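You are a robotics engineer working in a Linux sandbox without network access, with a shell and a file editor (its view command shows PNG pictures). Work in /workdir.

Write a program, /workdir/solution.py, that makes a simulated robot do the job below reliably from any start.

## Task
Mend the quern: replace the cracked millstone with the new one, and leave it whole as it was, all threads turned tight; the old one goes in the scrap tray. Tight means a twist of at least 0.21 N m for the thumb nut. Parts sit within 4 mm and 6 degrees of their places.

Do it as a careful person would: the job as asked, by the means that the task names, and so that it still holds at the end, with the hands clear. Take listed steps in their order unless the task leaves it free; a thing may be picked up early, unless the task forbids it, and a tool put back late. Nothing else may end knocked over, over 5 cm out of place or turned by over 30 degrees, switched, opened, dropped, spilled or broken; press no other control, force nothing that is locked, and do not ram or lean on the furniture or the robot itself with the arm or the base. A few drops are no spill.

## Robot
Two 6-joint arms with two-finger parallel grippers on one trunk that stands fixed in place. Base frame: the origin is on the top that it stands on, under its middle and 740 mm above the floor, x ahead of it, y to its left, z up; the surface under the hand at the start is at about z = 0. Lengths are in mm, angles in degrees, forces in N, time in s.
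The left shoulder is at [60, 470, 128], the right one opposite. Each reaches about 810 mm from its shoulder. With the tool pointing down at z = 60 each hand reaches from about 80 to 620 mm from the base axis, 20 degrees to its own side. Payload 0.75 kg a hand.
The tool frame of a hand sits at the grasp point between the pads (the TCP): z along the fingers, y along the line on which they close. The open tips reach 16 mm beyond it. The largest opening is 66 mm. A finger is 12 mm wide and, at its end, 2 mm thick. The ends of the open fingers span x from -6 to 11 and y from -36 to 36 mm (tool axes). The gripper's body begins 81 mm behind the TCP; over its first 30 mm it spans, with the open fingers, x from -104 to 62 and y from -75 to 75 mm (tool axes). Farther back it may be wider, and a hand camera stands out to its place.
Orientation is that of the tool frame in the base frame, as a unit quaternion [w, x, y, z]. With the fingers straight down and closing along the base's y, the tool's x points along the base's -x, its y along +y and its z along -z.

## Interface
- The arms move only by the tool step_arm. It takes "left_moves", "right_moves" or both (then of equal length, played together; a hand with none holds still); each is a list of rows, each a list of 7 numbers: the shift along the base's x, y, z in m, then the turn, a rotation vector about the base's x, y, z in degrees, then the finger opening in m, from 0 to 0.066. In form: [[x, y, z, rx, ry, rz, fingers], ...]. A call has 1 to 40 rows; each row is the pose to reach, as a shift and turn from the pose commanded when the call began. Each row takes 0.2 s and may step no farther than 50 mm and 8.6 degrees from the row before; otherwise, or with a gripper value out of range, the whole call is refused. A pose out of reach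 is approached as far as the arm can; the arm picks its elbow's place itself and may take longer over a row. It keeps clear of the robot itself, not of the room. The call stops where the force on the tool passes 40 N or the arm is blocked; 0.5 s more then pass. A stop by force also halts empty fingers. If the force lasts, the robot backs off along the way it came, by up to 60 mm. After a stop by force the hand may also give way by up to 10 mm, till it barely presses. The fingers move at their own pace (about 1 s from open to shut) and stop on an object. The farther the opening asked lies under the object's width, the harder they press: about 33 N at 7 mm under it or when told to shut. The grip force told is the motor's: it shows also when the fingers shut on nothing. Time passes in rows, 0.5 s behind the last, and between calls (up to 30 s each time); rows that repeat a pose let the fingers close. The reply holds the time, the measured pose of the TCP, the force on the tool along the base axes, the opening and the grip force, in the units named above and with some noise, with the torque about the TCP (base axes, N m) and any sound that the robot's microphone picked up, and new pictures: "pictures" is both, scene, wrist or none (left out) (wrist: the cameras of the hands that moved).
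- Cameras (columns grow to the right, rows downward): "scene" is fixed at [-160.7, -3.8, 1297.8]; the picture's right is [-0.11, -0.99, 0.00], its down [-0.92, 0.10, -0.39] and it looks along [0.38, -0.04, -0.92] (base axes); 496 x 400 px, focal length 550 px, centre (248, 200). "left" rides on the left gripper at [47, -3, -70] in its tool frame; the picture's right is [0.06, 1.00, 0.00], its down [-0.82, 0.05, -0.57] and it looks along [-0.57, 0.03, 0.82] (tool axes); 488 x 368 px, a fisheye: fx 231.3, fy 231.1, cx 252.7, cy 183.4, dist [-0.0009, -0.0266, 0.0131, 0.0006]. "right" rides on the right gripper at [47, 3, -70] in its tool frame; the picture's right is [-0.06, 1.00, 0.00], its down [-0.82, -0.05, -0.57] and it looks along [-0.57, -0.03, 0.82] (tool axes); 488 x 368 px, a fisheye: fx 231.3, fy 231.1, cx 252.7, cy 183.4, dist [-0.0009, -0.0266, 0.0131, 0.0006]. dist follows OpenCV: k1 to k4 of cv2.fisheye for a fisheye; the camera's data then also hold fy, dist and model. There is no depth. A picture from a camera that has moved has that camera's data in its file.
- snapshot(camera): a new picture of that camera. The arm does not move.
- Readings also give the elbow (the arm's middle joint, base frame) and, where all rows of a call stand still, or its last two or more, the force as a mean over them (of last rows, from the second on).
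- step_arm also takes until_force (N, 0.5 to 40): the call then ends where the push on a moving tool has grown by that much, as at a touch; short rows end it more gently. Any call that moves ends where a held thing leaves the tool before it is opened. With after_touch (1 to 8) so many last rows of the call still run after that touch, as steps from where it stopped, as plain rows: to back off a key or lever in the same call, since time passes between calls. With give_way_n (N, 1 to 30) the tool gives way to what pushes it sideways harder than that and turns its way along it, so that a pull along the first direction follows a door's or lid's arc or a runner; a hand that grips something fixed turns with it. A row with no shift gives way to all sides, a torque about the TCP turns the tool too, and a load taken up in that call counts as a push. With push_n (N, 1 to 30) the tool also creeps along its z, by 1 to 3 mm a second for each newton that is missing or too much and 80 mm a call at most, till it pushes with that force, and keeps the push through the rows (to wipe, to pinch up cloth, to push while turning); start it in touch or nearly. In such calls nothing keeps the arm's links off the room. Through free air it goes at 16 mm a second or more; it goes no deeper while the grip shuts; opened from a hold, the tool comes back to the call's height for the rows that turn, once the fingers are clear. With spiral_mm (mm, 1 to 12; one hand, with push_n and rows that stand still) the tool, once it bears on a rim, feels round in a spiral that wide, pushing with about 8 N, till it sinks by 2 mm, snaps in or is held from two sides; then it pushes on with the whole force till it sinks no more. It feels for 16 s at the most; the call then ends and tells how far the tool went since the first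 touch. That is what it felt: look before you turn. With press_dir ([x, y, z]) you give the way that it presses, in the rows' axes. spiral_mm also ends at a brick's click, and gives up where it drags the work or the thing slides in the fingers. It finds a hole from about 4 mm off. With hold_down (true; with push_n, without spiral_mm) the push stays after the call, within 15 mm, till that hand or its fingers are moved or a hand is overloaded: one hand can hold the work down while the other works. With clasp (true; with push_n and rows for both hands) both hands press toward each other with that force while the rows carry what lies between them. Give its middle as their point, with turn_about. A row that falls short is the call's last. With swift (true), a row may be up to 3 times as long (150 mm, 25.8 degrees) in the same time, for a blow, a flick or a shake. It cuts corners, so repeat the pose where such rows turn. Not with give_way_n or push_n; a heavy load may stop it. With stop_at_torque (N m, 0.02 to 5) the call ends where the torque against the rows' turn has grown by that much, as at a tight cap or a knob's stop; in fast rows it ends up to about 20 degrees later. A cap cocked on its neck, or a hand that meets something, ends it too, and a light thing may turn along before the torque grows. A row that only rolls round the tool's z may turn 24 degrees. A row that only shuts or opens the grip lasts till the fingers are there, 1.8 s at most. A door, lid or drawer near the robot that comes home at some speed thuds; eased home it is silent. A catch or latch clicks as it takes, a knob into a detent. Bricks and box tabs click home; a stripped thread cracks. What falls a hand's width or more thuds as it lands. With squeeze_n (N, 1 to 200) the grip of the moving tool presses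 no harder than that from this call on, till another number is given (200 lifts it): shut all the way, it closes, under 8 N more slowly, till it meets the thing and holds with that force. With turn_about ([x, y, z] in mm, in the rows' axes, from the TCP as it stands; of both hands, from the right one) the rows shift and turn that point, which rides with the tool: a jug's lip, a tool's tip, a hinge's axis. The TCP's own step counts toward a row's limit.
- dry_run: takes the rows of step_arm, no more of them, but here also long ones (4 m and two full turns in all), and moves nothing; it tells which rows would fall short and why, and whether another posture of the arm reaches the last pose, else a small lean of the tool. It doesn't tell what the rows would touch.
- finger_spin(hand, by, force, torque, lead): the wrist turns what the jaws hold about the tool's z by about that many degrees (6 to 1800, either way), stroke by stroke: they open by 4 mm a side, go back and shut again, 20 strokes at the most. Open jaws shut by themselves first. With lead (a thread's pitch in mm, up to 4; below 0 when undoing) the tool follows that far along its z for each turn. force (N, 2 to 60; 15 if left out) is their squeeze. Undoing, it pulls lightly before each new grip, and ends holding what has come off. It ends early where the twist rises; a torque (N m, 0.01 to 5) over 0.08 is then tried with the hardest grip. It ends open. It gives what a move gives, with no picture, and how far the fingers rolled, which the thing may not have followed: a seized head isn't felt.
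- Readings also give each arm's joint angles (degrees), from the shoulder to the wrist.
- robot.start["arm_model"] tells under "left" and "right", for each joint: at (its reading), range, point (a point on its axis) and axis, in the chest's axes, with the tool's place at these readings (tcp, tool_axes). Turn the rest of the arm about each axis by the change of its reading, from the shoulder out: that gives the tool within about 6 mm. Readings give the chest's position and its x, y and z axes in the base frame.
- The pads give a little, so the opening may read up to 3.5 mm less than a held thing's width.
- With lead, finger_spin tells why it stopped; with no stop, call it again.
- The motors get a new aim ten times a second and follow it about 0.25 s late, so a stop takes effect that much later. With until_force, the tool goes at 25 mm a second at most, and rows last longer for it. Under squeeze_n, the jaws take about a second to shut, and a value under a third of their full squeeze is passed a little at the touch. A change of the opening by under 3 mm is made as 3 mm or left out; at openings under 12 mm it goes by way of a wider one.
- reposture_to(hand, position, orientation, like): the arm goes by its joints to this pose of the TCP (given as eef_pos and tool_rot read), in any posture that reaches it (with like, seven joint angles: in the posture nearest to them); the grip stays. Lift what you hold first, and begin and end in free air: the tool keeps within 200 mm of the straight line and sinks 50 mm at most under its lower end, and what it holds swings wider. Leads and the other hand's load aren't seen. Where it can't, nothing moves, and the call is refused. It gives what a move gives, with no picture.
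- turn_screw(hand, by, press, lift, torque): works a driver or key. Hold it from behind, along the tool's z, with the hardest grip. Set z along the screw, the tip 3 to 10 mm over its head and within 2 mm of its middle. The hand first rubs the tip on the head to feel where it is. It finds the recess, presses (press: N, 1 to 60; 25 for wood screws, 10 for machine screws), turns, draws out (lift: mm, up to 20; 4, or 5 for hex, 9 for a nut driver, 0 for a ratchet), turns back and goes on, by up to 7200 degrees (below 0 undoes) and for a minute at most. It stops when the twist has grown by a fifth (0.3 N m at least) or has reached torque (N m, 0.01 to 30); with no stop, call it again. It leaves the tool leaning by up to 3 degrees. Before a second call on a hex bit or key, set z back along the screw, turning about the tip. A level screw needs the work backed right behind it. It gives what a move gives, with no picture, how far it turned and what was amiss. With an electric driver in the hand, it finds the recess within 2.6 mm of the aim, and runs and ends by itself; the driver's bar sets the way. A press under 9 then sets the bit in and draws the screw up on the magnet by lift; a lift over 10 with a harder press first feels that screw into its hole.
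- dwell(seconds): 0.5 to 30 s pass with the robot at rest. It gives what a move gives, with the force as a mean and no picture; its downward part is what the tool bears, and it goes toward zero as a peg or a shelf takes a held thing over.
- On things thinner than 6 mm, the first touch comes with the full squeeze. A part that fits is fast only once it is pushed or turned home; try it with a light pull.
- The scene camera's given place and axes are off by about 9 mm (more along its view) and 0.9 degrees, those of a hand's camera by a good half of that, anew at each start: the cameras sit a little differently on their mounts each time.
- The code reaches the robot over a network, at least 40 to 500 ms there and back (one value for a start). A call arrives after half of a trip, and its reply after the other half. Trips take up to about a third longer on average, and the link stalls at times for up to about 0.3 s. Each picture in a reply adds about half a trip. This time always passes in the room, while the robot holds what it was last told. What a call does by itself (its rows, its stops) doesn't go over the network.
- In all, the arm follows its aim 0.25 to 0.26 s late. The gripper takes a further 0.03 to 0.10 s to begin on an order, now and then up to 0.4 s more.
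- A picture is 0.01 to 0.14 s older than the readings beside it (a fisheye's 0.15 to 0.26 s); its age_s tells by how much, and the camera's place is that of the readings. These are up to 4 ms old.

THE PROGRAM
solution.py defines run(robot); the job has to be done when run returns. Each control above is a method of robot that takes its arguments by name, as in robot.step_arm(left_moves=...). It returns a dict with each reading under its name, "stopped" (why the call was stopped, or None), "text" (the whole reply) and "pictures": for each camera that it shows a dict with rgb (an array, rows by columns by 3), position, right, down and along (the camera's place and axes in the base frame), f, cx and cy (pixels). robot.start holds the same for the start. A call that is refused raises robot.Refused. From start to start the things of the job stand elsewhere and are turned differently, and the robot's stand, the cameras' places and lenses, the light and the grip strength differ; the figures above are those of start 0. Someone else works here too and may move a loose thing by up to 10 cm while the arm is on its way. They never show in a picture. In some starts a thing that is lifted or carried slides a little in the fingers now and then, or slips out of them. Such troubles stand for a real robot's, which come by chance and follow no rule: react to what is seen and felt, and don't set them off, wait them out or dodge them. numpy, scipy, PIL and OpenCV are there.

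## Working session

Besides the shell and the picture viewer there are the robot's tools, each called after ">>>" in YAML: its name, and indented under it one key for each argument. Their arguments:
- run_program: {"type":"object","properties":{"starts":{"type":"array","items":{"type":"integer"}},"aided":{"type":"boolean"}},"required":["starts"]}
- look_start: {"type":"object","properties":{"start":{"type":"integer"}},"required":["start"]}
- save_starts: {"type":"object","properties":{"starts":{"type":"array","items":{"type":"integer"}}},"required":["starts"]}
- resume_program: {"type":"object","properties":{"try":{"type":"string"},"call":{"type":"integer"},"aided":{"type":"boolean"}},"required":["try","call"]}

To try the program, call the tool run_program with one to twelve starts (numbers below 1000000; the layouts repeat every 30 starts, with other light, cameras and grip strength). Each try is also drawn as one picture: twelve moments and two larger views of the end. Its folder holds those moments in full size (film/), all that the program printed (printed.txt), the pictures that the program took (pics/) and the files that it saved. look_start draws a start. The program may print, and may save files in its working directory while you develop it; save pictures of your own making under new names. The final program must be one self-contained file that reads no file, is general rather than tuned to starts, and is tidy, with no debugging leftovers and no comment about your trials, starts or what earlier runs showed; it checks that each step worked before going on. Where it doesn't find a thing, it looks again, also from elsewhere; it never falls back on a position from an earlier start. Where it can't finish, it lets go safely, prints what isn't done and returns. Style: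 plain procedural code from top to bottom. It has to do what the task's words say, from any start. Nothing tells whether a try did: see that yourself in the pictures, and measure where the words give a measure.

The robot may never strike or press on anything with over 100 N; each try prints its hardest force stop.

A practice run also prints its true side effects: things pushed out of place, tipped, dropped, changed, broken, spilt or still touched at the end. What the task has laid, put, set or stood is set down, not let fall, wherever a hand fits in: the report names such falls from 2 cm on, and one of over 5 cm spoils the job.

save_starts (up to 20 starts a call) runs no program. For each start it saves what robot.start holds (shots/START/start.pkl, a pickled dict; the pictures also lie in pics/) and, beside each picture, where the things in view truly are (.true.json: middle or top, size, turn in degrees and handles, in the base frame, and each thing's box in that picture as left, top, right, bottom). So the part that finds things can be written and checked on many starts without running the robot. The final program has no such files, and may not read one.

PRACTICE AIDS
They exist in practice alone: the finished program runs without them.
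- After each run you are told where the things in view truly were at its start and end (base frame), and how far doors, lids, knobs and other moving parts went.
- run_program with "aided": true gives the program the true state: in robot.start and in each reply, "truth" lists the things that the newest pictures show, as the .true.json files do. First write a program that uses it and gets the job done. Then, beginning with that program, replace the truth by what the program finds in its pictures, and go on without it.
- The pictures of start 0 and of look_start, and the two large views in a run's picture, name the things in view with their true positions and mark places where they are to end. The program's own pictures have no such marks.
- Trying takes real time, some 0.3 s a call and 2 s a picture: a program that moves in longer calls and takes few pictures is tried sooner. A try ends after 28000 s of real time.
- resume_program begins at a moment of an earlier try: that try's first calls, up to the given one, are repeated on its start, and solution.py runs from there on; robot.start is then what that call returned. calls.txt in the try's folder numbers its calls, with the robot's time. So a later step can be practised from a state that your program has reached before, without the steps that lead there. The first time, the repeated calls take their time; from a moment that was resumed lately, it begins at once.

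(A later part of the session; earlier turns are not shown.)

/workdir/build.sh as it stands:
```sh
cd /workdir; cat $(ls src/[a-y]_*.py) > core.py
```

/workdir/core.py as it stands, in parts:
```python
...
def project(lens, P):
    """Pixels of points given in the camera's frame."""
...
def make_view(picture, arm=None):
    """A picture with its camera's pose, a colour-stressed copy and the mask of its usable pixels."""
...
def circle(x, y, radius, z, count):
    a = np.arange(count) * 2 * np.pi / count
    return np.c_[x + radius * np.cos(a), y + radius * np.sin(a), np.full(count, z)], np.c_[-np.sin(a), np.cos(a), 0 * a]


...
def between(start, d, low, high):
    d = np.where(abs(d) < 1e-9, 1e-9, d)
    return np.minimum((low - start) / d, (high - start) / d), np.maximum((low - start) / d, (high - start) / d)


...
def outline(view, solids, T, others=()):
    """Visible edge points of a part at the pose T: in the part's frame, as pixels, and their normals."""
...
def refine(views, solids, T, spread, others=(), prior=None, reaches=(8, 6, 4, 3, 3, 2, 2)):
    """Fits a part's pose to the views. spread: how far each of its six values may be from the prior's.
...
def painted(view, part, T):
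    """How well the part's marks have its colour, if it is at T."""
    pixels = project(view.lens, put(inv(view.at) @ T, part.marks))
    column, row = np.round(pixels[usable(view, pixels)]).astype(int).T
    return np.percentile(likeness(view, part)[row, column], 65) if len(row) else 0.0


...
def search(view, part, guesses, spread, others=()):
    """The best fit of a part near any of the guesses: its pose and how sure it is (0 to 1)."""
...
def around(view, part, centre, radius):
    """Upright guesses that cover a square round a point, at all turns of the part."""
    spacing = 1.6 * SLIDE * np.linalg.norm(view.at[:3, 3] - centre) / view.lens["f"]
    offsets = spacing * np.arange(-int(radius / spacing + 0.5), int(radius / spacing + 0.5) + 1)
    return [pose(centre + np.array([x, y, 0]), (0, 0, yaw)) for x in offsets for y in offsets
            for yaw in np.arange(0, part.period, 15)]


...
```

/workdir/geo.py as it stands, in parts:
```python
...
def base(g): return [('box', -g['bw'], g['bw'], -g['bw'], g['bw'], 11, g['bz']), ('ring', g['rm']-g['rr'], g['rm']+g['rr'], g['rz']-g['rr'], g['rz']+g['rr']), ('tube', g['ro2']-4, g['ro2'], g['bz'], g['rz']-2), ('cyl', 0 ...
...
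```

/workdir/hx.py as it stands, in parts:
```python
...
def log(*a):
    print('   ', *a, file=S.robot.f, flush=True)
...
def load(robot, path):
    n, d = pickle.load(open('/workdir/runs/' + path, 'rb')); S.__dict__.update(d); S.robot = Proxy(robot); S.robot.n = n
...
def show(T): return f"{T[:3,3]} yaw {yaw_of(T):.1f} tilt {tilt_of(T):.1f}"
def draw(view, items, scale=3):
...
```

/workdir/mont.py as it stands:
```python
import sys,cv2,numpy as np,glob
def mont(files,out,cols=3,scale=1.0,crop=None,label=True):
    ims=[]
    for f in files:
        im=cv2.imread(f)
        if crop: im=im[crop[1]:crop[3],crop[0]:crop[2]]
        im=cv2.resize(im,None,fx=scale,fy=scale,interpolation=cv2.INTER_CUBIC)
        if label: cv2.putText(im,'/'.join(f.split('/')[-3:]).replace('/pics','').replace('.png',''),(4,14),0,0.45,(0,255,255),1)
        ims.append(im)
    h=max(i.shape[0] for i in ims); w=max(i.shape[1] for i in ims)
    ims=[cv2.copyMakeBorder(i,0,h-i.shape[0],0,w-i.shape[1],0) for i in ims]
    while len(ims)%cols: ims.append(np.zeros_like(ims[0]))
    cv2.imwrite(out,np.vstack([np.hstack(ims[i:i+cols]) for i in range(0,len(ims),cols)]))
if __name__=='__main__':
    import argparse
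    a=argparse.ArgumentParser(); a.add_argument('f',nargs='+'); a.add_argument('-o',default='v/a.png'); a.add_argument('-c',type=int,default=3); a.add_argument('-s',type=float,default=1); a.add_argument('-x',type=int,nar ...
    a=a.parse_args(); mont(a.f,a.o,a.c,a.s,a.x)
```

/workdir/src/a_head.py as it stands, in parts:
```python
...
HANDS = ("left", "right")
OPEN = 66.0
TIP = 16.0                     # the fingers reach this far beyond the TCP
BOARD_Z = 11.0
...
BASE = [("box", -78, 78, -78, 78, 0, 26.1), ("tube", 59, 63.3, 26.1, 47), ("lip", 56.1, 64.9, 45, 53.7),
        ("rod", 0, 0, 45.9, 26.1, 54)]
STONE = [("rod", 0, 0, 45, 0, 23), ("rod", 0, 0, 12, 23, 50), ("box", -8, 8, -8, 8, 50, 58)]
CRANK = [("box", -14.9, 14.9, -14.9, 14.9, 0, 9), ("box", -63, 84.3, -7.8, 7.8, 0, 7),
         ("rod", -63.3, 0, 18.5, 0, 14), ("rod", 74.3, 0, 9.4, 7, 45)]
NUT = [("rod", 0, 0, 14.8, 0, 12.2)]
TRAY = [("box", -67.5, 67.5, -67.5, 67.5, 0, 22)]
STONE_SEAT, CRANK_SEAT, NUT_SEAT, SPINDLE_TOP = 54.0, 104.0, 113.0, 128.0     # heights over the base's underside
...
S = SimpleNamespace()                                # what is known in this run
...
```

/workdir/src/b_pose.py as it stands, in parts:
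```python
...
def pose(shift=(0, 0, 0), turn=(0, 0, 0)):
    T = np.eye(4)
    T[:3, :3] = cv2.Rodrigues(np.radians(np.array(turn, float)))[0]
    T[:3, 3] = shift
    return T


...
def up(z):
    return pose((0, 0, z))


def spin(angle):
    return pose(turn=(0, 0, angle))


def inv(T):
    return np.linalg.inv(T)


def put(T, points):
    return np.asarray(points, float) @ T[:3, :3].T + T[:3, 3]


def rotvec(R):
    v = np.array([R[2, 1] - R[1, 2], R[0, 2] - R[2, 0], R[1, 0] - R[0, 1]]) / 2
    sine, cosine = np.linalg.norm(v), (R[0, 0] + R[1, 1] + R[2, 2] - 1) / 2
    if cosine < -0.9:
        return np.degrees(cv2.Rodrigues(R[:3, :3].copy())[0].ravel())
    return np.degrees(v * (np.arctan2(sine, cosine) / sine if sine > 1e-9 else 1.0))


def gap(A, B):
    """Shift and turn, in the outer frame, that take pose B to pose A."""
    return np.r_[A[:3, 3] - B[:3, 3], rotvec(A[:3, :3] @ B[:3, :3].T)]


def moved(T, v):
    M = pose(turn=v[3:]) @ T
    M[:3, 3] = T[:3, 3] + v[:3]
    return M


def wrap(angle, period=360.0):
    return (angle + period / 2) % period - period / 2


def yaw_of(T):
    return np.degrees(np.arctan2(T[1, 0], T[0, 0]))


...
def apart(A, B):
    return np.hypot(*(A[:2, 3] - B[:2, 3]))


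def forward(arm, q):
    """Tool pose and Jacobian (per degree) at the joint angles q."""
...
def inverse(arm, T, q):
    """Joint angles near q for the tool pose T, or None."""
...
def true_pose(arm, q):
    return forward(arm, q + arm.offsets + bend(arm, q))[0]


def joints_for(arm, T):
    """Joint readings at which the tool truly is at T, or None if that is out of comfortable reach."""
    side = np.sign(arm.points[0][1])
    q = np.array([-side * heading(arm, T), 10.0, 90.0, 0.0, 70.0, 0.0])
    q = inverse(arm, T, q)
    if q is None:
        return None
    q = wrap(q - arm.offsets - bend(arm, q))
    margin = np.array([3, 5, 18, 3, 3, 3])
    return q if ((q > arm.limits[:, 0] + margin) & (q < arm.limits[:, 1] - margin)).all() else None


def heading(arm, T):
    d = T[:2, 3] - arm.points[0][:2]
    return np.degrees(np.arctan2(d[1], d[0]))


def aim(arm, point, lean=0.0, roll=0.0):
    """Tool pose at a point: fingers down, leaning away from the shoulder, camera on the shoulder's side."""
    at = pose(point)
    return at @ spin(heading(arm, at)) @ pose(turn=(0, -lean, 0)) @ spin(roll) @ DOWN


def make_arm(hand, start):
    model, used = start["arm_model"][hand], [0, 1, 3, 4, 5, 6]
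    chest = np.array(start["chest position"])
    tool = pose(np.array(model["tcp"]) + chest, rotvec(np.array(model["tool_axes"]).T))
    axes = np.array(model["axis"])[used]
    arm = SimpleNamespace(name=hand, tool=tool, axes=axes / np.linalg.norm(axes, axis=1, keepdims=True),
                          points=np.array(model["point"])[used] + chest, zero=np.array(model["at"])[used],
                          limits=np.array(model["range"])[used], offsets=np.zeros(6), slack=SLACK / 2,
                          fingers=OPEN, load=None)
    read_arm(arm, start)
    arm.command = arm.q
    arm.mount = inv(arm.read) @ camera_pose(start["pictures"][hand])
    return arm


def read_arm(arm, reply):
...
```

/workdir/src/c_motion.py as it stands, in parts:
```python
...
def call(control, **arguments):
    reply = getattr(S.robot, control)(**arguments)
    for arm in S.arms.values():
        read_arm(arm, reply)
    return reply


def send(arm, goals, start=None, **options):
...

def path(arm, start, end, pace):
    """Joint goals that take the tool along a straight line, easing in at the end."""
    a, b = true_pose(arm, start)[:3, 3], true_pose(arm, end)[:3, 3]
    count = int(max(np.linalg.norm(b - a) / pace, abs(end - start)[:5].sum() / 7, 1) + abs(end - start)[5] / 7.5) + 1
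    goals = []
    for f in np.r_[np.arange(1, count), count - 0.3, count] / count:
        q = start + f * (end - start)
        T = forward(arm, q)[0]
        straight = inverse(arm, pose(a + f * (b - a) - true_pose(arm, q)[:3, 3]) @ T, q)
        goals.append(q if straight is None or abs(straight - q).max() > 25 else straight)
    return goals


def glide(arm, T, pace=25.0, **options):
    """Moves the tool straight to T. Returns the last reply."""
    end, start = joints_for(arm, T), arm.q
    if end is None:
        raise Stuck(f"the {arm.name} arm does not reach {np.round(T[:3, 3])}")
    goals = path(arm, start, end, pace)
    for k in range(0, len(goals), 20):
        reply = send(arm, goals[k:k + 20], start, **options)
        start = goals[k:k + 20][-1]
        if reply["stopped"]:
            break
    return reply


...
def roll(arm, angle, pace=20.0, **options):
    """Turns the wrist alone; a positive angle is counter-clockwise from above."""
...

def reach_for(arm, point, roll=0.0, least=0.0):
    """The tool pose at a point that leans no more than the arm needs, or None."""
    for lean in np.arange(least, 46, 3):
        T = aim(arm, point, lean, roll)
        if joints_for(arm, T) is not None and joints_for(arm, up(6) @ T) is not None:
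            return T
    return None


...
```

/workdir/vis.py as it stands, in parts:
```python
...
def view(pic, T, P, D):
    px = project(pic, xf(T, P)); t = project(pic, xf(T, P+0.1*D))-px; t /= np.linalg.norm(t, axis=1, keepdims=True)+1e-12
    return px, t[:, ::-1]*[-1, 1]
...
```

>>> run_program:
  starts: [1,2,3,5,6,7,10,11,13,15,17,19]
  aided: true

```text
start 1: the program ran to its end; ended at 15 s after 6 calls; force stops 0; side effects: none; picture: runs/014_start1/film.png
truly, at the start (base frame, mm): quern base middle [320.0, 42.0, 75.0], turned -73.0 degrees; millstone middle [151.0, 163.0, 40.0], turned 151.0 degrees; quern crank middle [318.0, 49.0, 140.0], turned -73.0 degrees; thumb nut middle [317.0, 51.0, 130.0], turned -73.0 degrees; cracked millstone middle [317.0, 51.0, 94.0], turned -73.0 degrees; scrap top [209.0, -151.0, 15.0], turned -94.0 degrees; quern board middle [293.0, 36.0, 6.0], turned -94.0 degrees; scrap tray middle [209.0, -151.0, 22.0], turned -94.0 degrees; quern leaflet middle [655.0, 30.0, 133.0], turned -87.0 degrees
truly, at the end (base frame, mm): quern base middle [320.0, 42.0, 75.0], turned -73.0 degrees; millstone middle [151.0, 163.0, 40.0], turned 151.0 degrees; quern crank middle [318.0, 49.0, 140.0], turned -73.0 degrees; thumb nut middle [317.0, 51.0, 130.0], turned -73.0 degrees; cracked millstone middle [317.0, 51.0, 94.0], turned -73.0 degrees; scrap top [209.0, -151.0, 15.0], turned -94.0 degrees; scrap tray middle [209.0, -151.0, 22.0], turned -94.0 degrees
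calls 6 real 20 cpu 0

start 2: the program ran to its end; ended at 16 s after 6 calls; force stops 0; side effects: none; picture: runs/014_start2/film.png
truly, at the start (base frame, mm): quern base middle [306.0, 53.0, 75.0], turned -107.0 degrees; millstone middle [319.0, 292.0, 40.0], turned -125.0 degrees; quern crank middle [308.0, 60.0, 140.0], turned -107.0 degrees; thumb nut middle [309.0, 62.0, 130.0], turned -107.0 degrees; cracked millstone middle [309.0, 62.0, 94.0], turned -107.0 degrees; scrap top [251.0, -140.0, 15.0], turned -94.0 degrees; scrap tray middle [251.0, -140.0, 22.0], turned -94.0 degrees; quern board middle [335.0, 47.0, 6.0], turned -94.0 degrees; quern leaflet middle [631.0, -14.0, 133.0], turned -90.0 degrees
truly, at the end (base frame, mm): quern base middle [306.0, 53.0, 75.0], turned -107.0 degrees; millstone middle [319.0, 292.0, 40.0], turned -125.0 degrees; quern crank middle [308.0, 60.0, 140.0], turned -107.0 degrees; thumb nut middle [309.0, 62.0, 130.0], turned -107.0 degrees; cracked millstone middle [309.0, 62.0, 94.0], turned -107.0 degrees; scrap top [251.0, -140.0, 15.0], turned -94.0 degrees; scrap tray middle [251.0, -140.0, 22.0], turned -94.0 degrees
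calls 6 real 21 cpu 0

start 3: the program ran to its end; ended at 17 s after 6 calls; force stops 0; side effects: none; picture: runs/014_start3/film.png
truly, at the start (base frame, mm): quern base middle [300.0, 34.0, 75.0], turned -96.0 degrees; millstone middle [317.0, 202.0, 40.0], turned 141.0 degrees; quern crank middle [300.0, 41.0, 140.0], turned -96.0 degrees; thumb nut middle [301.0, 43.0, 130.0], turned -96.0 degrees; cracked millstone middle [301.0, 43.0, 94.0], turned -96.0 degrees; scrap top [250.0, -147.0, 15.0], turned -94.0 degrees; scrap tray middle [250.0, -147.0, 22.0], turned -94.0 degrees; quern board middle [334.0, 41.0, 6.0], turned -94.0 degrees; quern leaflet middle [651.0, -42.0, 133.0], turned -92.0 degrees
truly, at the end (base frame, mm): quern base middle [300.0, 34.0, 75.0], turned -96.0 degrees; millstone middle [317.0, 202.0, 40.0], turned 141.0 degrees; quern crank middle [300.0, 41.0, 140.0], turned -96.0 degrees; thumb nut middle [301.0, 43.0, 130.0], turned -96.0 degrees; cracked millstone middle [301.0, 43.0, 94.0], turned -96.0 degrees; scrap top [250.0, -147.0, 15.0], turned -94.0 degrees; scrap tray middle [250.0, -147.0, 22.0], turned -94.0 degrees
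calls 6 real 24 cpu 0

start 5: the program ran to its end; ended at 17 s after 6 calls; force stops 0; side effects: none; picture: runs/014_start5/film.png
truly, at the start (base frame, mm): quern base middle [355.0, -53.0, 75.0], turned -75.0 degrees; millstone middle [177.0, 177.0, 40.0], turned 9.0 degrees; quern crank middle [354.0, -46.0, 140.0], turned -75.0 degrees; thumb nut middle [353.0, -44.0, 130.0], turned -75.0 degrees; cracked millstone middle [353.0, -44.0, 94.0], turned -75.0 degrees; scrap top [268.0, -263.0, 15.0], turned -88.0 degrees; scrap tray middle [268.0, -263.0, 22.0], turned -88.0 degrees; quern board middle [330.0, -67.0, 6.0], turned -88.0 degrees; quern leaflet middle [666.0, 65.0, 133.0], turned -91.0 degrees
truly, at the end (base frame, mm): quern base middle [355.0, -53.0, 75.0], turned -75.0 degrees; millstone middle [177.0, 177.0, 40.0], turned 9.0 degrees; quern crank middle [354.0, -46.0, 140.0], turned -75.0 degrees; thumb nut middle [353.0, -44.0, 130.0], turned -75.0 degrees; cracked millstone middle [353.0, -44.0, 94.0], turned -75.0 degrees; scrap top [268.0, -263.0, 15.0], turned -88.0 degrees; scrap tray middle [268.0, -263.0, 22.0], turned -88.0 degrees
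calls 6 real 22 cpu 0

start 6: the program ran to its end; ended at 16 s after 6 calls; force stops 0; side effects: none; picture: runs/014_start6/film.png
truly, at the start (base frame, mm): quern base middle [243.0, 43.0, 75.0], turned -102.0 degrees; millstone middle [187.0, 289.0, 40.0], turned -146.0 degrees; quern crank middle [245.0, 50.0, 140.0], turned -102.0 degrees; thumb nut middle [245.0, 52.0, 130.0], turned -102.0 degrees; cracked millstone middle [245.0, 52.0, 94.0], turned -102.0 degrees; scrap top [226.0, -149.0, 15.0], turned -83.0 degrees; scrap tray middle [226.0, -149.0, 22.0], turned -83.0 degrees; quern board middle [272.0, 51.0, 6.0], turned -83.0 degrees; quern leaflet middle [615.0, -10.0, 133.0], turned -90.0 degrees
truly, at the end (base frame, mm): quern base middle [243.0, 43.0, 75.0], turned -102.0 degrees; millstone middle [187.0, 289.0, 40.0], turned -146.0 degrees; quern crank middle [245.0, 50.0, 140.0], turned -102.0 degrees; thumb nut middle [245.0, 52.0, 130.0], turned -102.0 degrees; cracked millstone middle [245.0, 52.0, 94.0], turned -102.0 degrees; scrap top [226.0, -149.0, 15.0], turned -83.0 degrees; scrap tray middle [226.0, -149.0, 22.0], turned -83.0 degrees
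calls 6 real 22 cpu 0

start 7: the program ran to its end; ended at 16 s after 5 calls; force stops 0; side effects: none; picture: runs/014_start7/film.png
truly, at the start (base frame, mm): quern base middle [312.0, 50.0, 75.0], turned -93.0 degrees; millstone middle [158.0, 163.0, 40.0], turned -91.0 degrees; quern crank middle [313.0, 57.0, 140.0], turned -93.0 degrees; thumb nut middle [313.0, 59.0, 130.0], turned -93.0 degrees; cracked millstone middle [313.0, 59.0, 94.0], turned -93.0 degrees; scrap top [205.0, -114.0, 15.0], turned -96.0 degrees; scrap tray middle [205.0, -114.0, 22.0], turned -96.0 degrees; quern board middle [293.0, 71.0, 6.0], turned -96.0 degrees; quern leaflet middle [625.0, -18.0, 133.0], turned -79.0 degrees
truly, at the end (base frame, mm): quern base middle [312.0, 50.0, 75.0], turned -93.0 degrees; millstone middle [158.0, 163.0, 40.0], turned -91.0 degrees; quern crank middle [313.0, 57.0, 140.0], turned -93.0 degrees; thumb nut middle [313.0, 59.0, 130.0], turned -93.0 degrees; cracked millstone middle [313.0, 59.0, 94.0], turned -93.0 degrees; scrap top [205.0, -114.0, 15.0], turned -96.0 degrees; scrap tray middle [205.0, -114.0, 22.0], turned -96.0 degrees
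calls 5 real 21 cpu 0

start 10: the program ran to its end; ended at 15 s after 6 calls; force stops 0; side effects: none; picture: runs/014_start10/film.png
truly, at the start (base frame, mm): quern base middle [293.0, 71.0, 75.0], turned -107.0 degrees; millstone middle [275.0, 271.0, 40.0], turned 146.0 degrees; quern crank middle [295.0, 78.0, 140.0], turned -107.0 degrees; thumb nut middle [295.0, 80.0, 130.0], turned -107.0 degrees; cracked millstone middle [295.0, 80.0, 94.0], turned -107.0 degrees; scrap top [263.0, -139.0, 15.0], turned -79.0 degrees; scrap tray middle [263.0, -139.0, 22.0], turned -79.0 degrees; quern board middle [294.0, 64.0, 6.0], turned -79.0 degrees; quern leaflet middle [636.0, 36.0, 133.0], turned -84.0 degrees
truly, at the end (base frame, mm): quern base middle [293.0, 71.0, 75.0], turned -107.0 degrees; millstone middle [275.0, 271.0, 40.0], turned 146.0 degrees; quern crank middle [295.0, 78.0, 140.0], turned -107.0 degrees; thumb nut middle [295.0, 80.0, 130.0], turned -107.0 degrees; cracked millstone middle [295.0, 80.0, 94.0], turned -107.0 degrees; scrap top [263.0, -139.0, 15.0], turned -79.0 degrees; scrap tray middle [263.0, -139.0, 22.0], turned -79.0 degrees
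calls 6 real 19 cpu 0

start 11: the program ran to its end; ended at 15 s after 6 calls; force stops 0; side effects: none; picture: runs/014_start11/film.png
truly, at the start (base frame, mm): quern base middle [288.0, -32.0, 75.0], turned -83.0 degrees; millstone middle [203.0, 223.0, 40.0], turned 103.0 degrees; quern crank middle [287.0, -25.0, 140.0], turned -83.0 degrees; thumb nut middle [287.0, -22.0, 130.0], turned -83.0 degrees; cracked millstone middle [287.0, -22.0, 94.0], turned -83.0 degrees; scrap top [258.0, -212.0, 15.0], turned -90.0 degrees; scrap tray middle [258.0, -212.0, 22.0], turned -90.0 degrees; quern board middle [329.0, -19.0, 6.0], turned -90.0 degrees; quern leaflet middle [656.0, -34.0, 133.0], turned -97.0 degrees
truly, at the end (base frame, mm): quern base middle [288.0, -32.0, 75.0], turned -83.0 degrees; millstone middle [203.0, 223.0, 40.0], turned 103.0 degrees; quern crank middle [287.0, -25.0, 140.0], turned -83.0 degrees; thumb nut middle [287.0, -22.0, 130.0], turned -83.0 degrees; cracked millstone middle [287.0, -22.0, 94.0], turned -83.0 degrees; scrap top [258.0, -212.0, 15.0], turned -90.0 degrees; scrap tray middle [258.0, -212.0, 22.0], turned -90.0 degrees
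calls 6 real 18 cpu 0

start 13: the program crashed; ended at 4 s after 2 calls; force stops 0; side effects: none; picture: runs/014_start13/film.png
truly, at the start (base frame, mm): quern base middle [253.0, 71.0, 75.0], turned -83.0 degrees; millstone middle [185.0, 324.0, 40.0], turned 13.0 degrees; quern crank middle [252.0, 79.0, 140.0], turned -83.0 degrees; thumb nut middle [252.0, 81.0, 130.0], turned -83.0 degrees; cracked millstone middle [252.0, 81.0, 94.0], turned -83.0 degrees; scrap top [222.0, -131.0, 15.0], turned -91.0 degrees; scrap tray middle [222.0, -131.0, 22.0], turned -91.0 degrees; quern board middle [297.0, 61.0, 6.0], turned -91.0 degrees; quern leaflet middle [600.0, 62.0, 133.0], turned -93.0 degrees
truly, at the end (base frame, mm): quern base middle [253.0, 71.0, 75.0], turned -83.0 degrees; millstone middle [185.0, 324.0, 40.0], turned 13.0 degrees; quern crank middle [252.0, 79.0, 140.0], turned -83.0 degrees; thumb nut middle [252.0, 81.0, 130.0], turned -83.0 degrees; cracked millstone middle [252.0, 81.0, 94.0], turned -83.0 degrees; scrap top [222.0, -131.0, 15.0], turned -91.0 degrees; scrap tray middle [222.0, -131.0, 22.0], turned -91.0 degrees; quern board middle [297.0, 61.0, 6.0], turned -91.0 degrees; quern leaflet middle [600.0, 62.0, 133.0], turned -93.0 degrees
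calls 1 real 5 cpu 0
Traceback (most recent call last):
  File "solution.py", line 8, in run
    glide(arm, aim(arm, (290, 450 * np.sign(arm.points[0][1]), 250)), 35)
    ~~~~~^^^^^^^^^^^^^^^^^^^^^^^^^^^^^^^^^^^^^^^^^^^^^^^^^^^^^^^^^^^^^^^^
  File "/workdir/core.py", line 239, in glide
    reply = send(arm, goals[k:k + 20], start, **options)
  File "/workdir/core.py", line 212, in send
    reply = call("step_arm", **{arm.name + "_moves": rows}, pictures="none", **options)
  File "/workdir/core.py", line 197, in call
    reply = getattr(S.robot, control)(**arguments)
  File "/workdir/hx.py", line 16, in f
    r = getattr(s.r, name)(**kw); s.n += 1; s.note(r)
Refused: row 12 steps farther than a row can; nothing moved

start 15: the program ran to its end; ended at 16 s after 6 calls; force stops 0; side effects: none; picture: runs/014_start15/film.png
truly, at the start (base frame, mm): quern base middle [299.0, -6.0, 75.0], turned -102.0 degrees; millstone middle [127.0, 166.0, 38.0], turned 159.0 degrees; quern crank middle [300.0, 1.0, 140.0], turned -102.0 degrees; thumb nut middle [301.0, 3.0, 130.0], turned -102.0 degrees; cracked millstone middle [301.0, 3.0, 94.0], turned -102.0 degrees; scrap top [234.0, -200.0, 15.0], turned -88.0 degrees; scrap tray middle [234.0, -200.0, 22.0], turned -88.0 degrees; quern board middle [298.0, -5.0, 6.0], turned -88.0 degrees; quern leaflet middle [656.0, -33.0, 133.0], turned -92.0 degrees
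truly, at the end (base frame, mm): quern base middle [299.0, -6.0, 75.0], turned -102.0 degrees; millstone middle [127.0, 166.0, 38.0], turned 159.0 degrees; quern crank middle [300.0, 1.0, 140.0], turned -102.0 degrees; thumb nut middle [301.0, 3.0, 130.0], turned -102.0 degrees; cracked millstone middle [301.0, 3.0, 94.0], turned -102.0 degrees; scrap top [234.0, -200.0, 15.0], turned -88.0 degrees; scrap tray middle [234.0, -200.0, 22.0], turned -88.0 degrees
calls 6 real 22 cpu 0

start 17: the program ran to its end; ended at 17 s after 6 calls; force stops 0; side effects: none; picture: runs/014_start17/film.png
truly, at the start (base frame, mm): quern base middle [336.0, 3.0, 75.0], turned -108.0 degrees; millstone middle [147.0, 252.0, 40.0], turned 46.0 degrees; quern crank middle [338.0, 10.0, 140.0], turned -108.0 degrees; thumb nut middle [339.0, 12.0, 130.0], turned -108.0 degrees; cracked millstone middle [339.0, 12.0, 94.0], turned -108.0 degrees; scrap top [251.0, -199.0, 15.0], turned -87.0 degrees; scrap tray middle [251.0, -199.0, 22.0], turned -87.0 degrees; quern board middle [310.0, -2.0, 6.0], turned -87.0 degrees; quern leaflet middle [659.0, -31.0, 133.0], turned -95.0 degrees
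truly, at the end (base frame, mm): quern base middle [336.0, 3.0, 75.0], turned -108.0 degrees; millstone middle [147.0, 252.0, 40.0], turned 46.0 degrees; quern crank middle [338.0, 10.0, 140.0], turned -108.0 degrees; thumb nut middle [339.0, 12.0, 130.0], turned -108.0 degrees; cracked millstone middle [339.0, 12.0, 94.0], turned -108.0 degrees; scrap top [251.0, -199.0, 15.0], turned -87.0 degrees; scrap tray middle [251.0, -199.0, 22.0], turned -87.0 degrees
calls 6 real 21 cpu 0

start 19: the program ran to its end; ended at 15 s after 6 calls; force stops 0; side effects: none; picture: runs/014_start19/film.png
truly, at the start (base frame, mm): quern base middle [340.0, -37.0, 75.0], turned -71.0 degrees; millstone middle [290.0, 180.0, 40.0], turned -75.0 degrees; quern crank middle [338.0, -30.0, 140.0], turned -71.0 degrees; thumb nut middle [337.0, -28.0, 130.0], turned -71.0 degrees; cracked millstone middle [337.0, -28.0, 94.0], turned -71.0 degrees; scrap top [265.0, -263.0, 15.0], turned -84.0 degrees; quern board middle [314.0, -63.0, 6.0], turned -84.0 degrees; scrap tray middle [265.0, -263.0, 22.0], turned -84.0 degrees; quern leaflet middle [630.0, 67.0, 133.0], turned -94.0 degrees
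truly, at the end (base frame, mm): quern base middle [340.0, -37.0, 75.0], turned -71.0 degrees; millstone middle [290.0, 180.0, 40.0], turned -75.0 degrees; quern crank middle [338.0, -30.0, 140.0], turned -71.0 degrees; thumb nut middle [337.0, -28.0, 130.0], turned -71.0 degrees; cracked millstone middle [337.0, -28.0, 94.0], turned -71.0 degrees; scrap top [265.0, -263.0, 15.0], turned -84.0 degrees; scrap tray middle [265.0, -263.0, 22.0], turned -84.0 degrees
calls 6 real 18 cpu 0
```

```bash
cd /workdir; ls runs; ls runs/014_start1/pics; python3 mont.py $(ls runs/014_start*/pics/*scene.png | grep -v 000_) -c 4 -s 0.95 -o v/a.png
```

```text
002_start1
003_start0
004_start0
005_start0
006_start0
007_start0
007_start1
007_start6
008_start0
009_start0
009_start3
010_start0
011_start0
012_start0
013_start0
014_start1
014_start10
014_start11
014_start13
014_start15
014_start17
014_start19
014_start2
014_start3
014_start5
014_start6
014_start7
000_left.json
000_left.png
000_right.json
000_right.png
000_scene.json
000_scene.png
008_scene.json
008_scene.png
```

View /workdir/v/a.png

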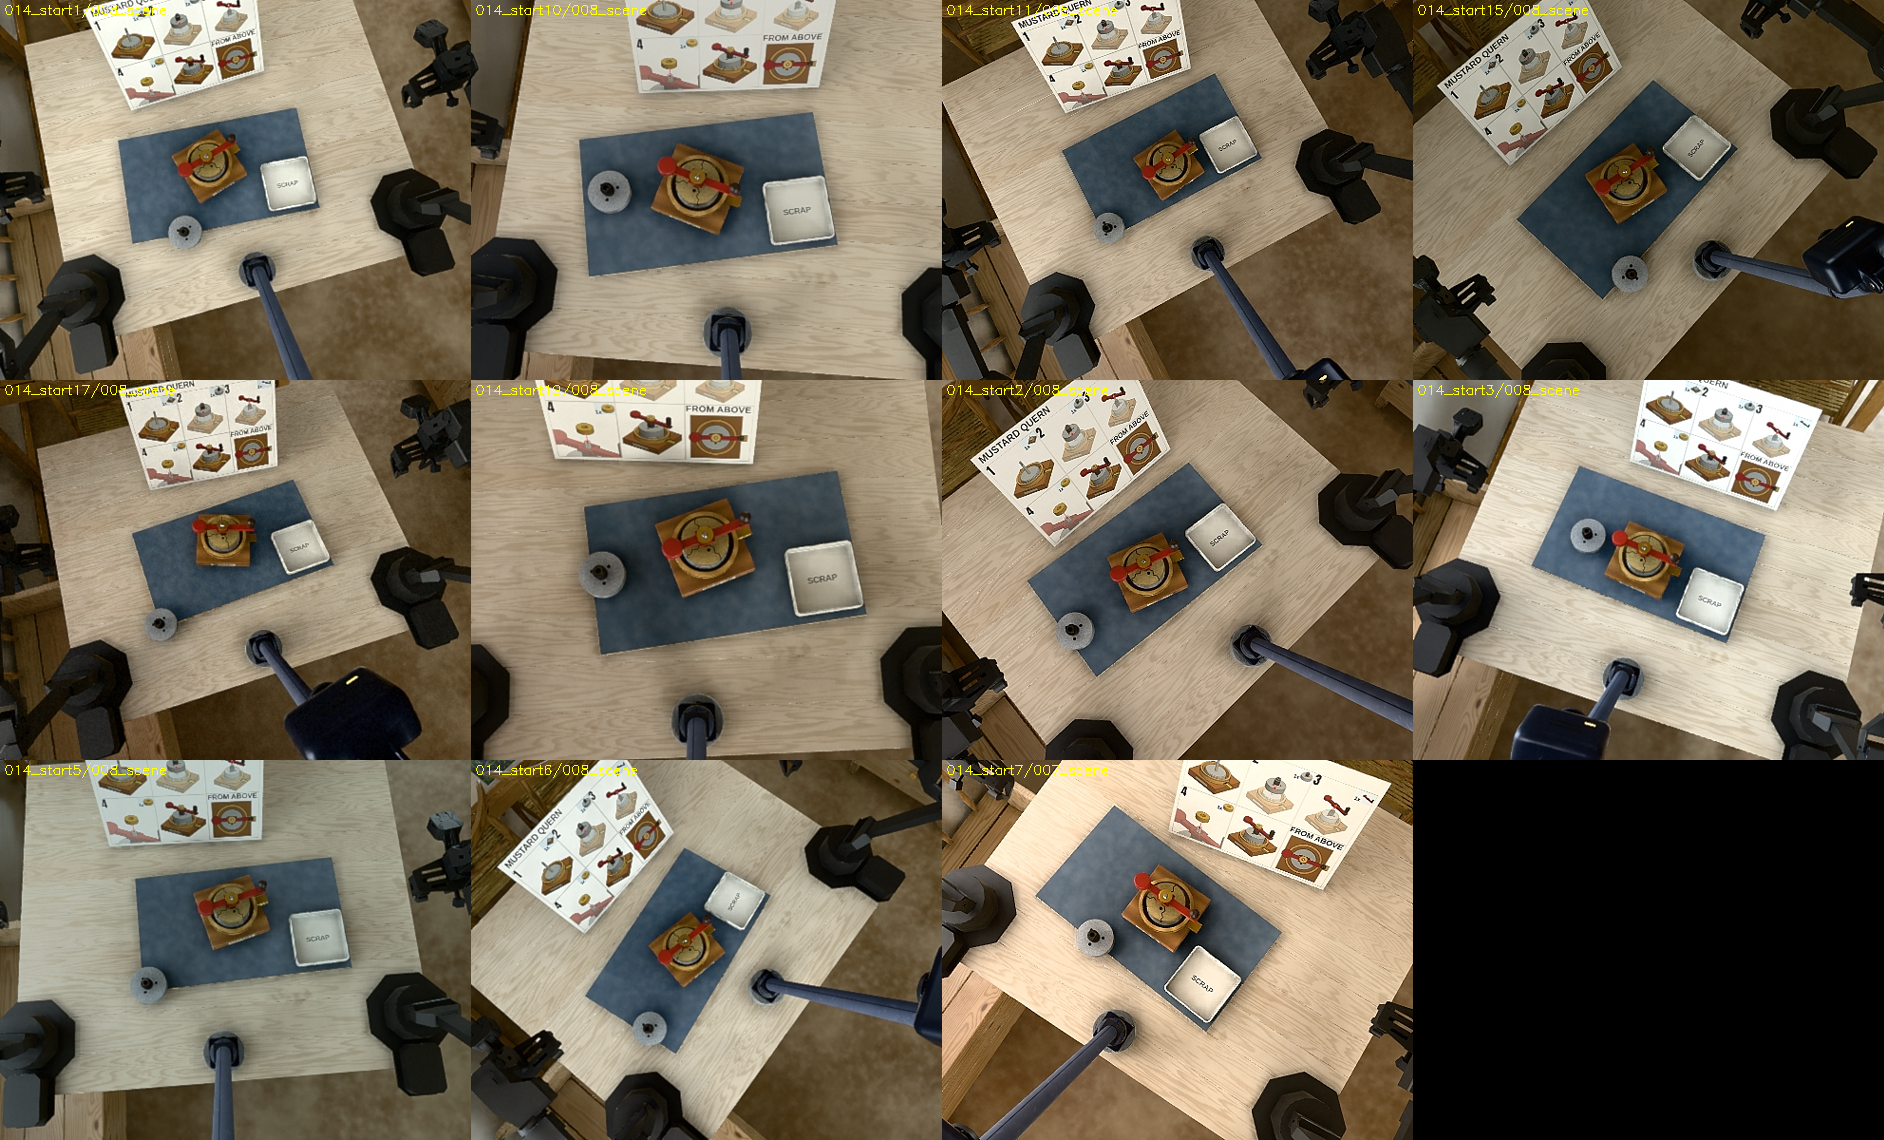

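```bash
cd /workdir; export OMP_NUM_THREADS=1; python3 - <<'E'
s=open('src/c_motion.py').read()
a=s.index("def path("); b=s.index("def glide(")
s=s[:a]+'''def path(arm, start, end, pace):
    """Joint goals that take the tool along a straight line, easing in at the end."""
    a, b = true_pose(arm, start)[:3, 3], true_pose(arm, end)[:3, 3]
    count, goals = int(np.linalg.norm(b - a) / pace) + 1, [start]
    for f in np.r_[np.arange(1, count), count - 0.3, count] / count:
        q = start + f * (end - start)
        straight = inverse(arm, pose(a + f * (b - a) - true_pose(arm, q)[:3, 3]) @ forward(arm, q)[0], q)
        q = q if straight is None or abs(straight - q).max() > 25 else straight
        change = forward(arm, q)[1] * (q - goals[-1])
        pieces = max(np.linalg.norm(change[:3].sum(1)) / 32, np.linalg.norm(change[3:].sum(1)) / 6,
                     abs(q - goals[-1]).max() / 6)
        goals += list(np.linspace(goals[-1], q, int(pieces) + 2)[1:])
    return goals[1:]


'''+s[b:]
a=s.index("def reach_for(")
s=s[:a]+'''def leaned(arm, T):
    """The pose T, leaning away from the shoulder as far as the arm needs to reach it."""
    axis = spin(heading(arm, T))[:3, 1]
    for lean in range(0, 40, 3):
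        if joints_for(arm, up(5) @ moved(T, np.r_[0, 0, 0, -lean * axis])) is not None:
            return moved(T, np.r_[0, 0, 0, -lean * axis])
    return T


def travel(arm, T, pace=28.0):
    """Takes the tool, and what it holds, to T over whatever stands between."""
    line = np.linspace(arm.at[:2, 3], T[:2, 3], 30)
    if np.linalg.norm(line[0] - line[-1]) > 12:
        near = np.linalg.norm(line - S.base.at[:2, 3], axis=1).min() < 150
        top = BOARD_Z + (65 if not near else CRANK_SEAT + 49 if S.crank.mounted else SPINDLE_TOP)
        height = top + 14 + (TIP if arm.load is None else arm.load.hang)
        for via in (arm.at, T):
            if via[2, 3] < height - 3:
                glide(arm, leaned(arm, up(height - via[2, 3]) @ via), pace)
    glide(arm, T, pace if T[2, 3] > arm.at[2, 3] - 20 else 15)


def rest_pose(arm):
    return aim(arm, (290, 440 * np.sign(arm.points[0][1]), 250))


def withdraw(arm):
    """Takes a hand up and out to its side, clear of the work and of the scene camera's view."""
    if apart(arm.at, rest_pose(arm)) > 40:
        if arm.at[2, 3] < 200:
            glide(arm, leaned(arm, up(205 - arm.at[2, 3]) @ arm.at))
        glide(arm, rest_pose(arm), 32)


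def align_command(arm):
    """Sets the arm's commanded pose anew, so that the program knows it exactly."""
    T = forward(arm, arm.command)[0]
    turn = np.radians(rotvec(T[:3, :3]))
    half = np.linalg.norm(turn) / 2
    call("reposture_to", hand=arm.name, position=T[:3, 3].tolist(),
         orientation=[float(np.cos(half)), *(np.sin(half) / 2 / half * turn).tolist()])


'''
s=s.replace('''        read_arm(arm, reply)
    return reply''','''        read_arm(arm, reply)
        if arm.load is not None:
            arm.load.at = arm.at @ arm.held
    return reply''')
open('src/c_motion.py','w').write(s)
s=open('src/b_pose.py').read()
s=s.replace("[3, 5, 18, 3, 3, 3]","[3, 5, 13, 3, 3, 3]").replace("fingers=OPEN, load=None)","fingers=OPEN, load=None, held=None)")
open('src/b_pose.py','w').write(s)
s=open('src/a_head.py').read()
s=s.replace('''("rod", 0, 0, 45.9, 26.1, 54)]''','''("rod", 0, 0, 45.9, 26.1, 54), ("rod", 0, 0, 5, 54, 126)]''')
s=s.replace('''NUT = [("rod", 0, 0, 14.8, 0, 12.2)]''','''NUT = [("rod", 0, 0, 14.8, 0, 12.2), ("spot", 0, 0, 5.1, 12.6, 12.6)]''')
open('src/a_head.py','w').write(s)
E
cat > src/f_parts.py <<'E'
# ---------------------------------------------------------------- the parts

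def make_part(name, solids, marks, tint, period, **grasp):
    """marks: points that show its colour; tint: mean and spread of log red/green and log blue/green.

    It is held at the height anchor on its axis by the tool's point pad, across its width."""
    return SimpleNamespace(name=name, solids=solids, marks=np.array(marks, float), tint=np.array(tint),
                           period=period, at=None, mounted=False, **grasp)


def stacked(*layers):
    """The solids of parts that sit on one axis, each at its height."""
    return [(*solid[:-2], solid[-2] + z, solid[-1] + z) for solids, z in layers for solid in solids]


def make_parts():
    red, face = [(1.25, -0.6), (0.4, 0.7)], circle(0, 0, 34, 23, 12)[0]
    bar = np.array([(-70, 0, 14), (-63, 9, 14), (-63, -9, 14), (-55, 0, 14), (-30, 0, 7), (30, 0, 7), (48, 0, 7)])
    neck = dict(anchor=37, pad=(3, 0, 6), width=24, hang=48, seat=STONE_SEAT)
    S.base = make_part("quern base", BASE, circle(0, 0, 72, 26, 12)[0], [(0.6, -0.9), (0.3, 0.5)], 90)
    S.old = make_part("cracked millstone", STONE, face, [(0.2, -0.65), (0.2, 0.3)], 90, **neck)
    S.new = make_part("new millstone", STONE, face, [(-0.02, 0.0), (0.12, 0.15)], 90, **neck)
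    S.crank = make_part("crank", CRANK, bar, red, 360, anchor=18, pad=(2.5, 0, 0), width=30, hang=26, seat=CRANK_SEAT)
    S.nut = make_part("thumb nut", NUT, circle(0, 0, 9.5, 12.5, 8)[0], [(0.28, -1.3), (0.2, 0.7)], 15,
                      anchor=19.5, pad=(0.8, 0, 0), width=30, hang=21, seat=NUT_SEAT)
    S.tray = make_part("scrap tray", TRAY, circle(0, 0, 48, 4, 12)[0], [(0.02, -0.08), (0.12, 0.15)], 90)
    whole = stacked((BASE, 0), (STONE, STONE_SEAT), (CRANK, CRANK_SEAT), (NUT, NUT_SEAT))
    S.whole = make_part("quern", whole, bar + [0, 0, CRANK_SEAT], red, 360)
    S.parts = [S.base, S.old, S.new, S.crank, S.nut, S.tray]


def screens(part):
    """The other parts, which may hide some of this one."""
    return [(p.solids, p.at) for p in S.parts if p is not part and p is not S.tray and p.at is not None]


def track_quern(view):
    """Follows the quern, which slides easily, with all that sits on it. Tells whether it was seen."""
    T, sure = refine([view], BASE, S.base.at, [4, 4, 2, 0.2, 0.2, 3], screens(S.base))
    if sure < 0.55:
        guesses = around(view, S.base, S.base.at[:3, 3], 100)
        T, sure = max((T, sure), search(view, S.base, guesses, [8, 8, 2, 0.2, 0.2, 8]), key=lambda fit: fit[1])
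    if sure < 0.4:
        return False
    T = pose(T[:3, 3], (0, 0, yaw_of(S.base.at) + wrap(yaw_of(T) - yaw_of(S.base.at), 90)))
    for part in S.parts:
        if part.mounted:
            part.at = T @ inv(S.base.at) @ part.at
    S.base.at = T
    return True


def observe(view, part, spread, radius=0.0):
    """Updates a part's pose from a view, searching that far round its last place if need be."""
    T, share = refine([view], part.solids, part.at, spread, screens(part))
    best = T, share * min(1, 2.5 * painted(view, part, T))
    if best[1] < 0.65:
        guesses = [part.at] + (around(view, part, part.at[:3, 3], radius) if radius else [])
        best = max(best, search(view, part, guesses, spread, screens(part)), key=lambda fit: fit[1])
    log(part.name, "seen %.2f" % best[1], show(best[0]), "change", gap(best[0], part.at))
    if best[1] > 0.45:
        part.at = best[0]
    return best[1] > 0.45


def overview():
    """A view from the scene camera, with the hands out of the way."""
    for arm in S.arms.values():
        withdraw(arm)
    return photo()


def spot(view, part):
    """Finds a loose part anywhere in the scene camera's view."""
    guesses = [T for T in around(view, part, np.array([260, 0, BOARD_Z]), 450) if -20 < T[0, 3] < 540]
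    T, sure = search(view, part, guesses, [30, 30, 0.1, 0.1, 0.1, 10])
    log(part.name, "spotted %.2f" % sure, show(T))
    if sure > 0.35:
        part.at = T
    return sure > 0.35


def free_places(view, arm):
    """A free place on the board for the crank and one for the nut, within the arm's reach."""
    x, y = np.meshgrid(np.arange(80.0, 520, 4), np.arange(-460.0, 460, 4), indexing="ij")
    P = np.stack([x, y, 0 * x + BOARD_Z], -1)
    pixels = project(view.lens, put(inv(view.at), P))
    colour = cv2.remap(cv2.GaussianBlur(view.rgb, (0, 0), 1), np.float32(pixels), None, cv2.INTER_LINEAR)
    blue = np.log((colour[..., 2] + 4) / (colour[..., 0] + 4))
    distance = np.linalg.norm(P - S.base.at[:3, 3], axis=2)
    board = np.percentile(blue[abs(distance - 125) < 10], 70)
    free = cv2.morphologyEx(np.uint8(blue > board - 0.2), cv2.MORPH_CLOSE, np.ones((2, 2)))
    room = 4 * cv2.distanceTransform(np.pad(free, 1), cv2.DIST_L2, 5)[1:-1, 1:-1]
    reach = np.linalg.norm(P[..., :2] - arm.points[0][:2], axis=2)
    cost = 0.02 * distance + 0.5 * (175 - distance).clip(0) + (reach - 500).clip(0) + (200 - reach).clip(0) + (x - 440).clip(0)
    options = []
    for yaw in np.arange(0, 180, 15):
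        along = spin(yaw)[:2, 0] / 4
        fit = np.min([np.roll(room, np.round(k * along).astype(int), (0, 1)) - margin
                      for k, margin in ((-65, 20), (-30, 15), (0, 28), (30, 15), (65, 20))], 0).clip(None, 25) - cost
        for index in np.argsort(-fit, None)[:200:20]:
            crank = pose(P.reshape(-1, 3)[index], (0, 0, yaw))
            local = put(inv(crank), P)
            beside = np.hypot((abs(local[..., 0]) - 65).clip(0), local[..., 1]) - 20
            nut = (np.minimum(room, beside) - 20).clip(None, 25) - cost
            options.append((min(fit.flat[index], nut.max()) + 0.1 * (fit.flat[index] + nut.max()), crank,
                            pose(P.reshape(-1, 3)[nut.argmax()])))
    return max(options, key=lambda option: option[0])


E
sh build.sh
cat >> hx.py <<'E'
core.log = log; core.show = show; core.say = say; core.tr = tr; core.save = save
VIEWS = []
_photo = core.photo
def photo(arm=None):
    v = _photo(arm); v.n = S.robot.n; v.state = {p.name: (None if p.at is None else p.at.copy(), p.mounted) for p in S.parts}; v.tool = None if arm is None else arm.at.copy()
    VIEWS.append(v); return v
core.photo = photo
_finish = finish
def finish():
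    pickle.dump([copy.copy(v) for v in VIEWS], open('views.pkl', 'wb')); _finish()
E
cat > t9.py <<'E'
from hx import *
import glob
core.log=print
make_parts(); ims=[]
for run in sorted(glob.glob('runs/014_*')):
    if '13' in run[8:]: continue
    S.scene_fix=np.eye(4); st,lg=pickle.load(open(run+'/log.pkl','rb')); S.arms={h:make_arm(h,st) for h in HANDS}
    v=make_view(lg[-1][3]['pictures']['scene'])
    S.base.at,sure=search(v,S.whole,around(v,S.whole,np.array([300,0,11]),190),[30,30,.1,.1,.1,10])
    arm=min(S.arms.values(),key=lambda a:apart(pose(a.points[0]),S.base.at)); t=time.time()
    sc,c,n=free_places(v,arm); print(run,'%.2f'%sure,arm.name,'%.1f'%sc,show(c),n[:2,3],apart(c,S.base.at)//1,apart(n,S.base.at)//1,'%.1fs'%(time.time()-t))
    ims.append(draw(v,[(outline(v,CRANK,c)[1],(0,255,0)),(outline(v,NUT,n)[1],(0,255,255))],1)[40:340])
ims.append(ims[0]*0)
cv2.imwrite('v/a.png',np.vstack([np.hstack(ims[k:k+4]) for k in (0,4,8)]))
E
python3 t9.py
```

```text
runs/014_start1 0.79 left 25.7 [360. 224.  11.] yaw 150.0 tilt 0.0 [256. 212.] 179.0 175.0 0.1s
runs/014_start10 0.75 left 23.2 [176. 208.  11.] yaw 90.0 tilt 0.0 [372. 240.] 173.0 175.0 0.1s
runs/014_start11 0.80 right 13.6 [ 432. -196.   11.] yaw 120.0 tilt 0.0 [ 396. -248.] 207.0 235.0 0.1s
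runs/014_start15 0.74 left 25.8 [348. 180.  11.] yaw 135.0 tilt 0.0 [224. 172.] 175.0 175.0 0.1s
runs/014_start17 0.77 left 25.8 [236. 164.  11.] yaw 45.0 tilt 0.0 [352. 180.] 175.0 175.0 0.1s
runs/014_start19 0.74 right 18.4 [ 404. -220.   11.] yaw 120.0 tilt 0.0 [ 228. -152.] 200.0 169.0 0.1s
runs/014_start2 0.76 left 25.8 [384. 212.  11.] yaw 15.0 tilt 0.0 [252. 224.] 175.0 175.0 0.1s
runs/014_start3 0.62 left 15.1 [440. 216.  11.] yaw 105.0 tilt 0.0 [268. 268.] 204.0 228.0 0.1s
runs/014_start5 0.74 right 16.2 [ 424. -224.   11.] yaw 60.0 tilt 0.0 [ 236. -140.] 199.0 159.0 0.1s
runs/014_start6 0.71 left 25.8 [284. 220.  11.] yaw 15.0 tilt 0.0 [152. 204.] 175.0 176.0 0.1s
runs/014_start7 0.78 left 25.8 [308. 240.  11.] yaw 30.0 tilt 0.0 [408. 208.] 175.0 175.0 0.1s
```

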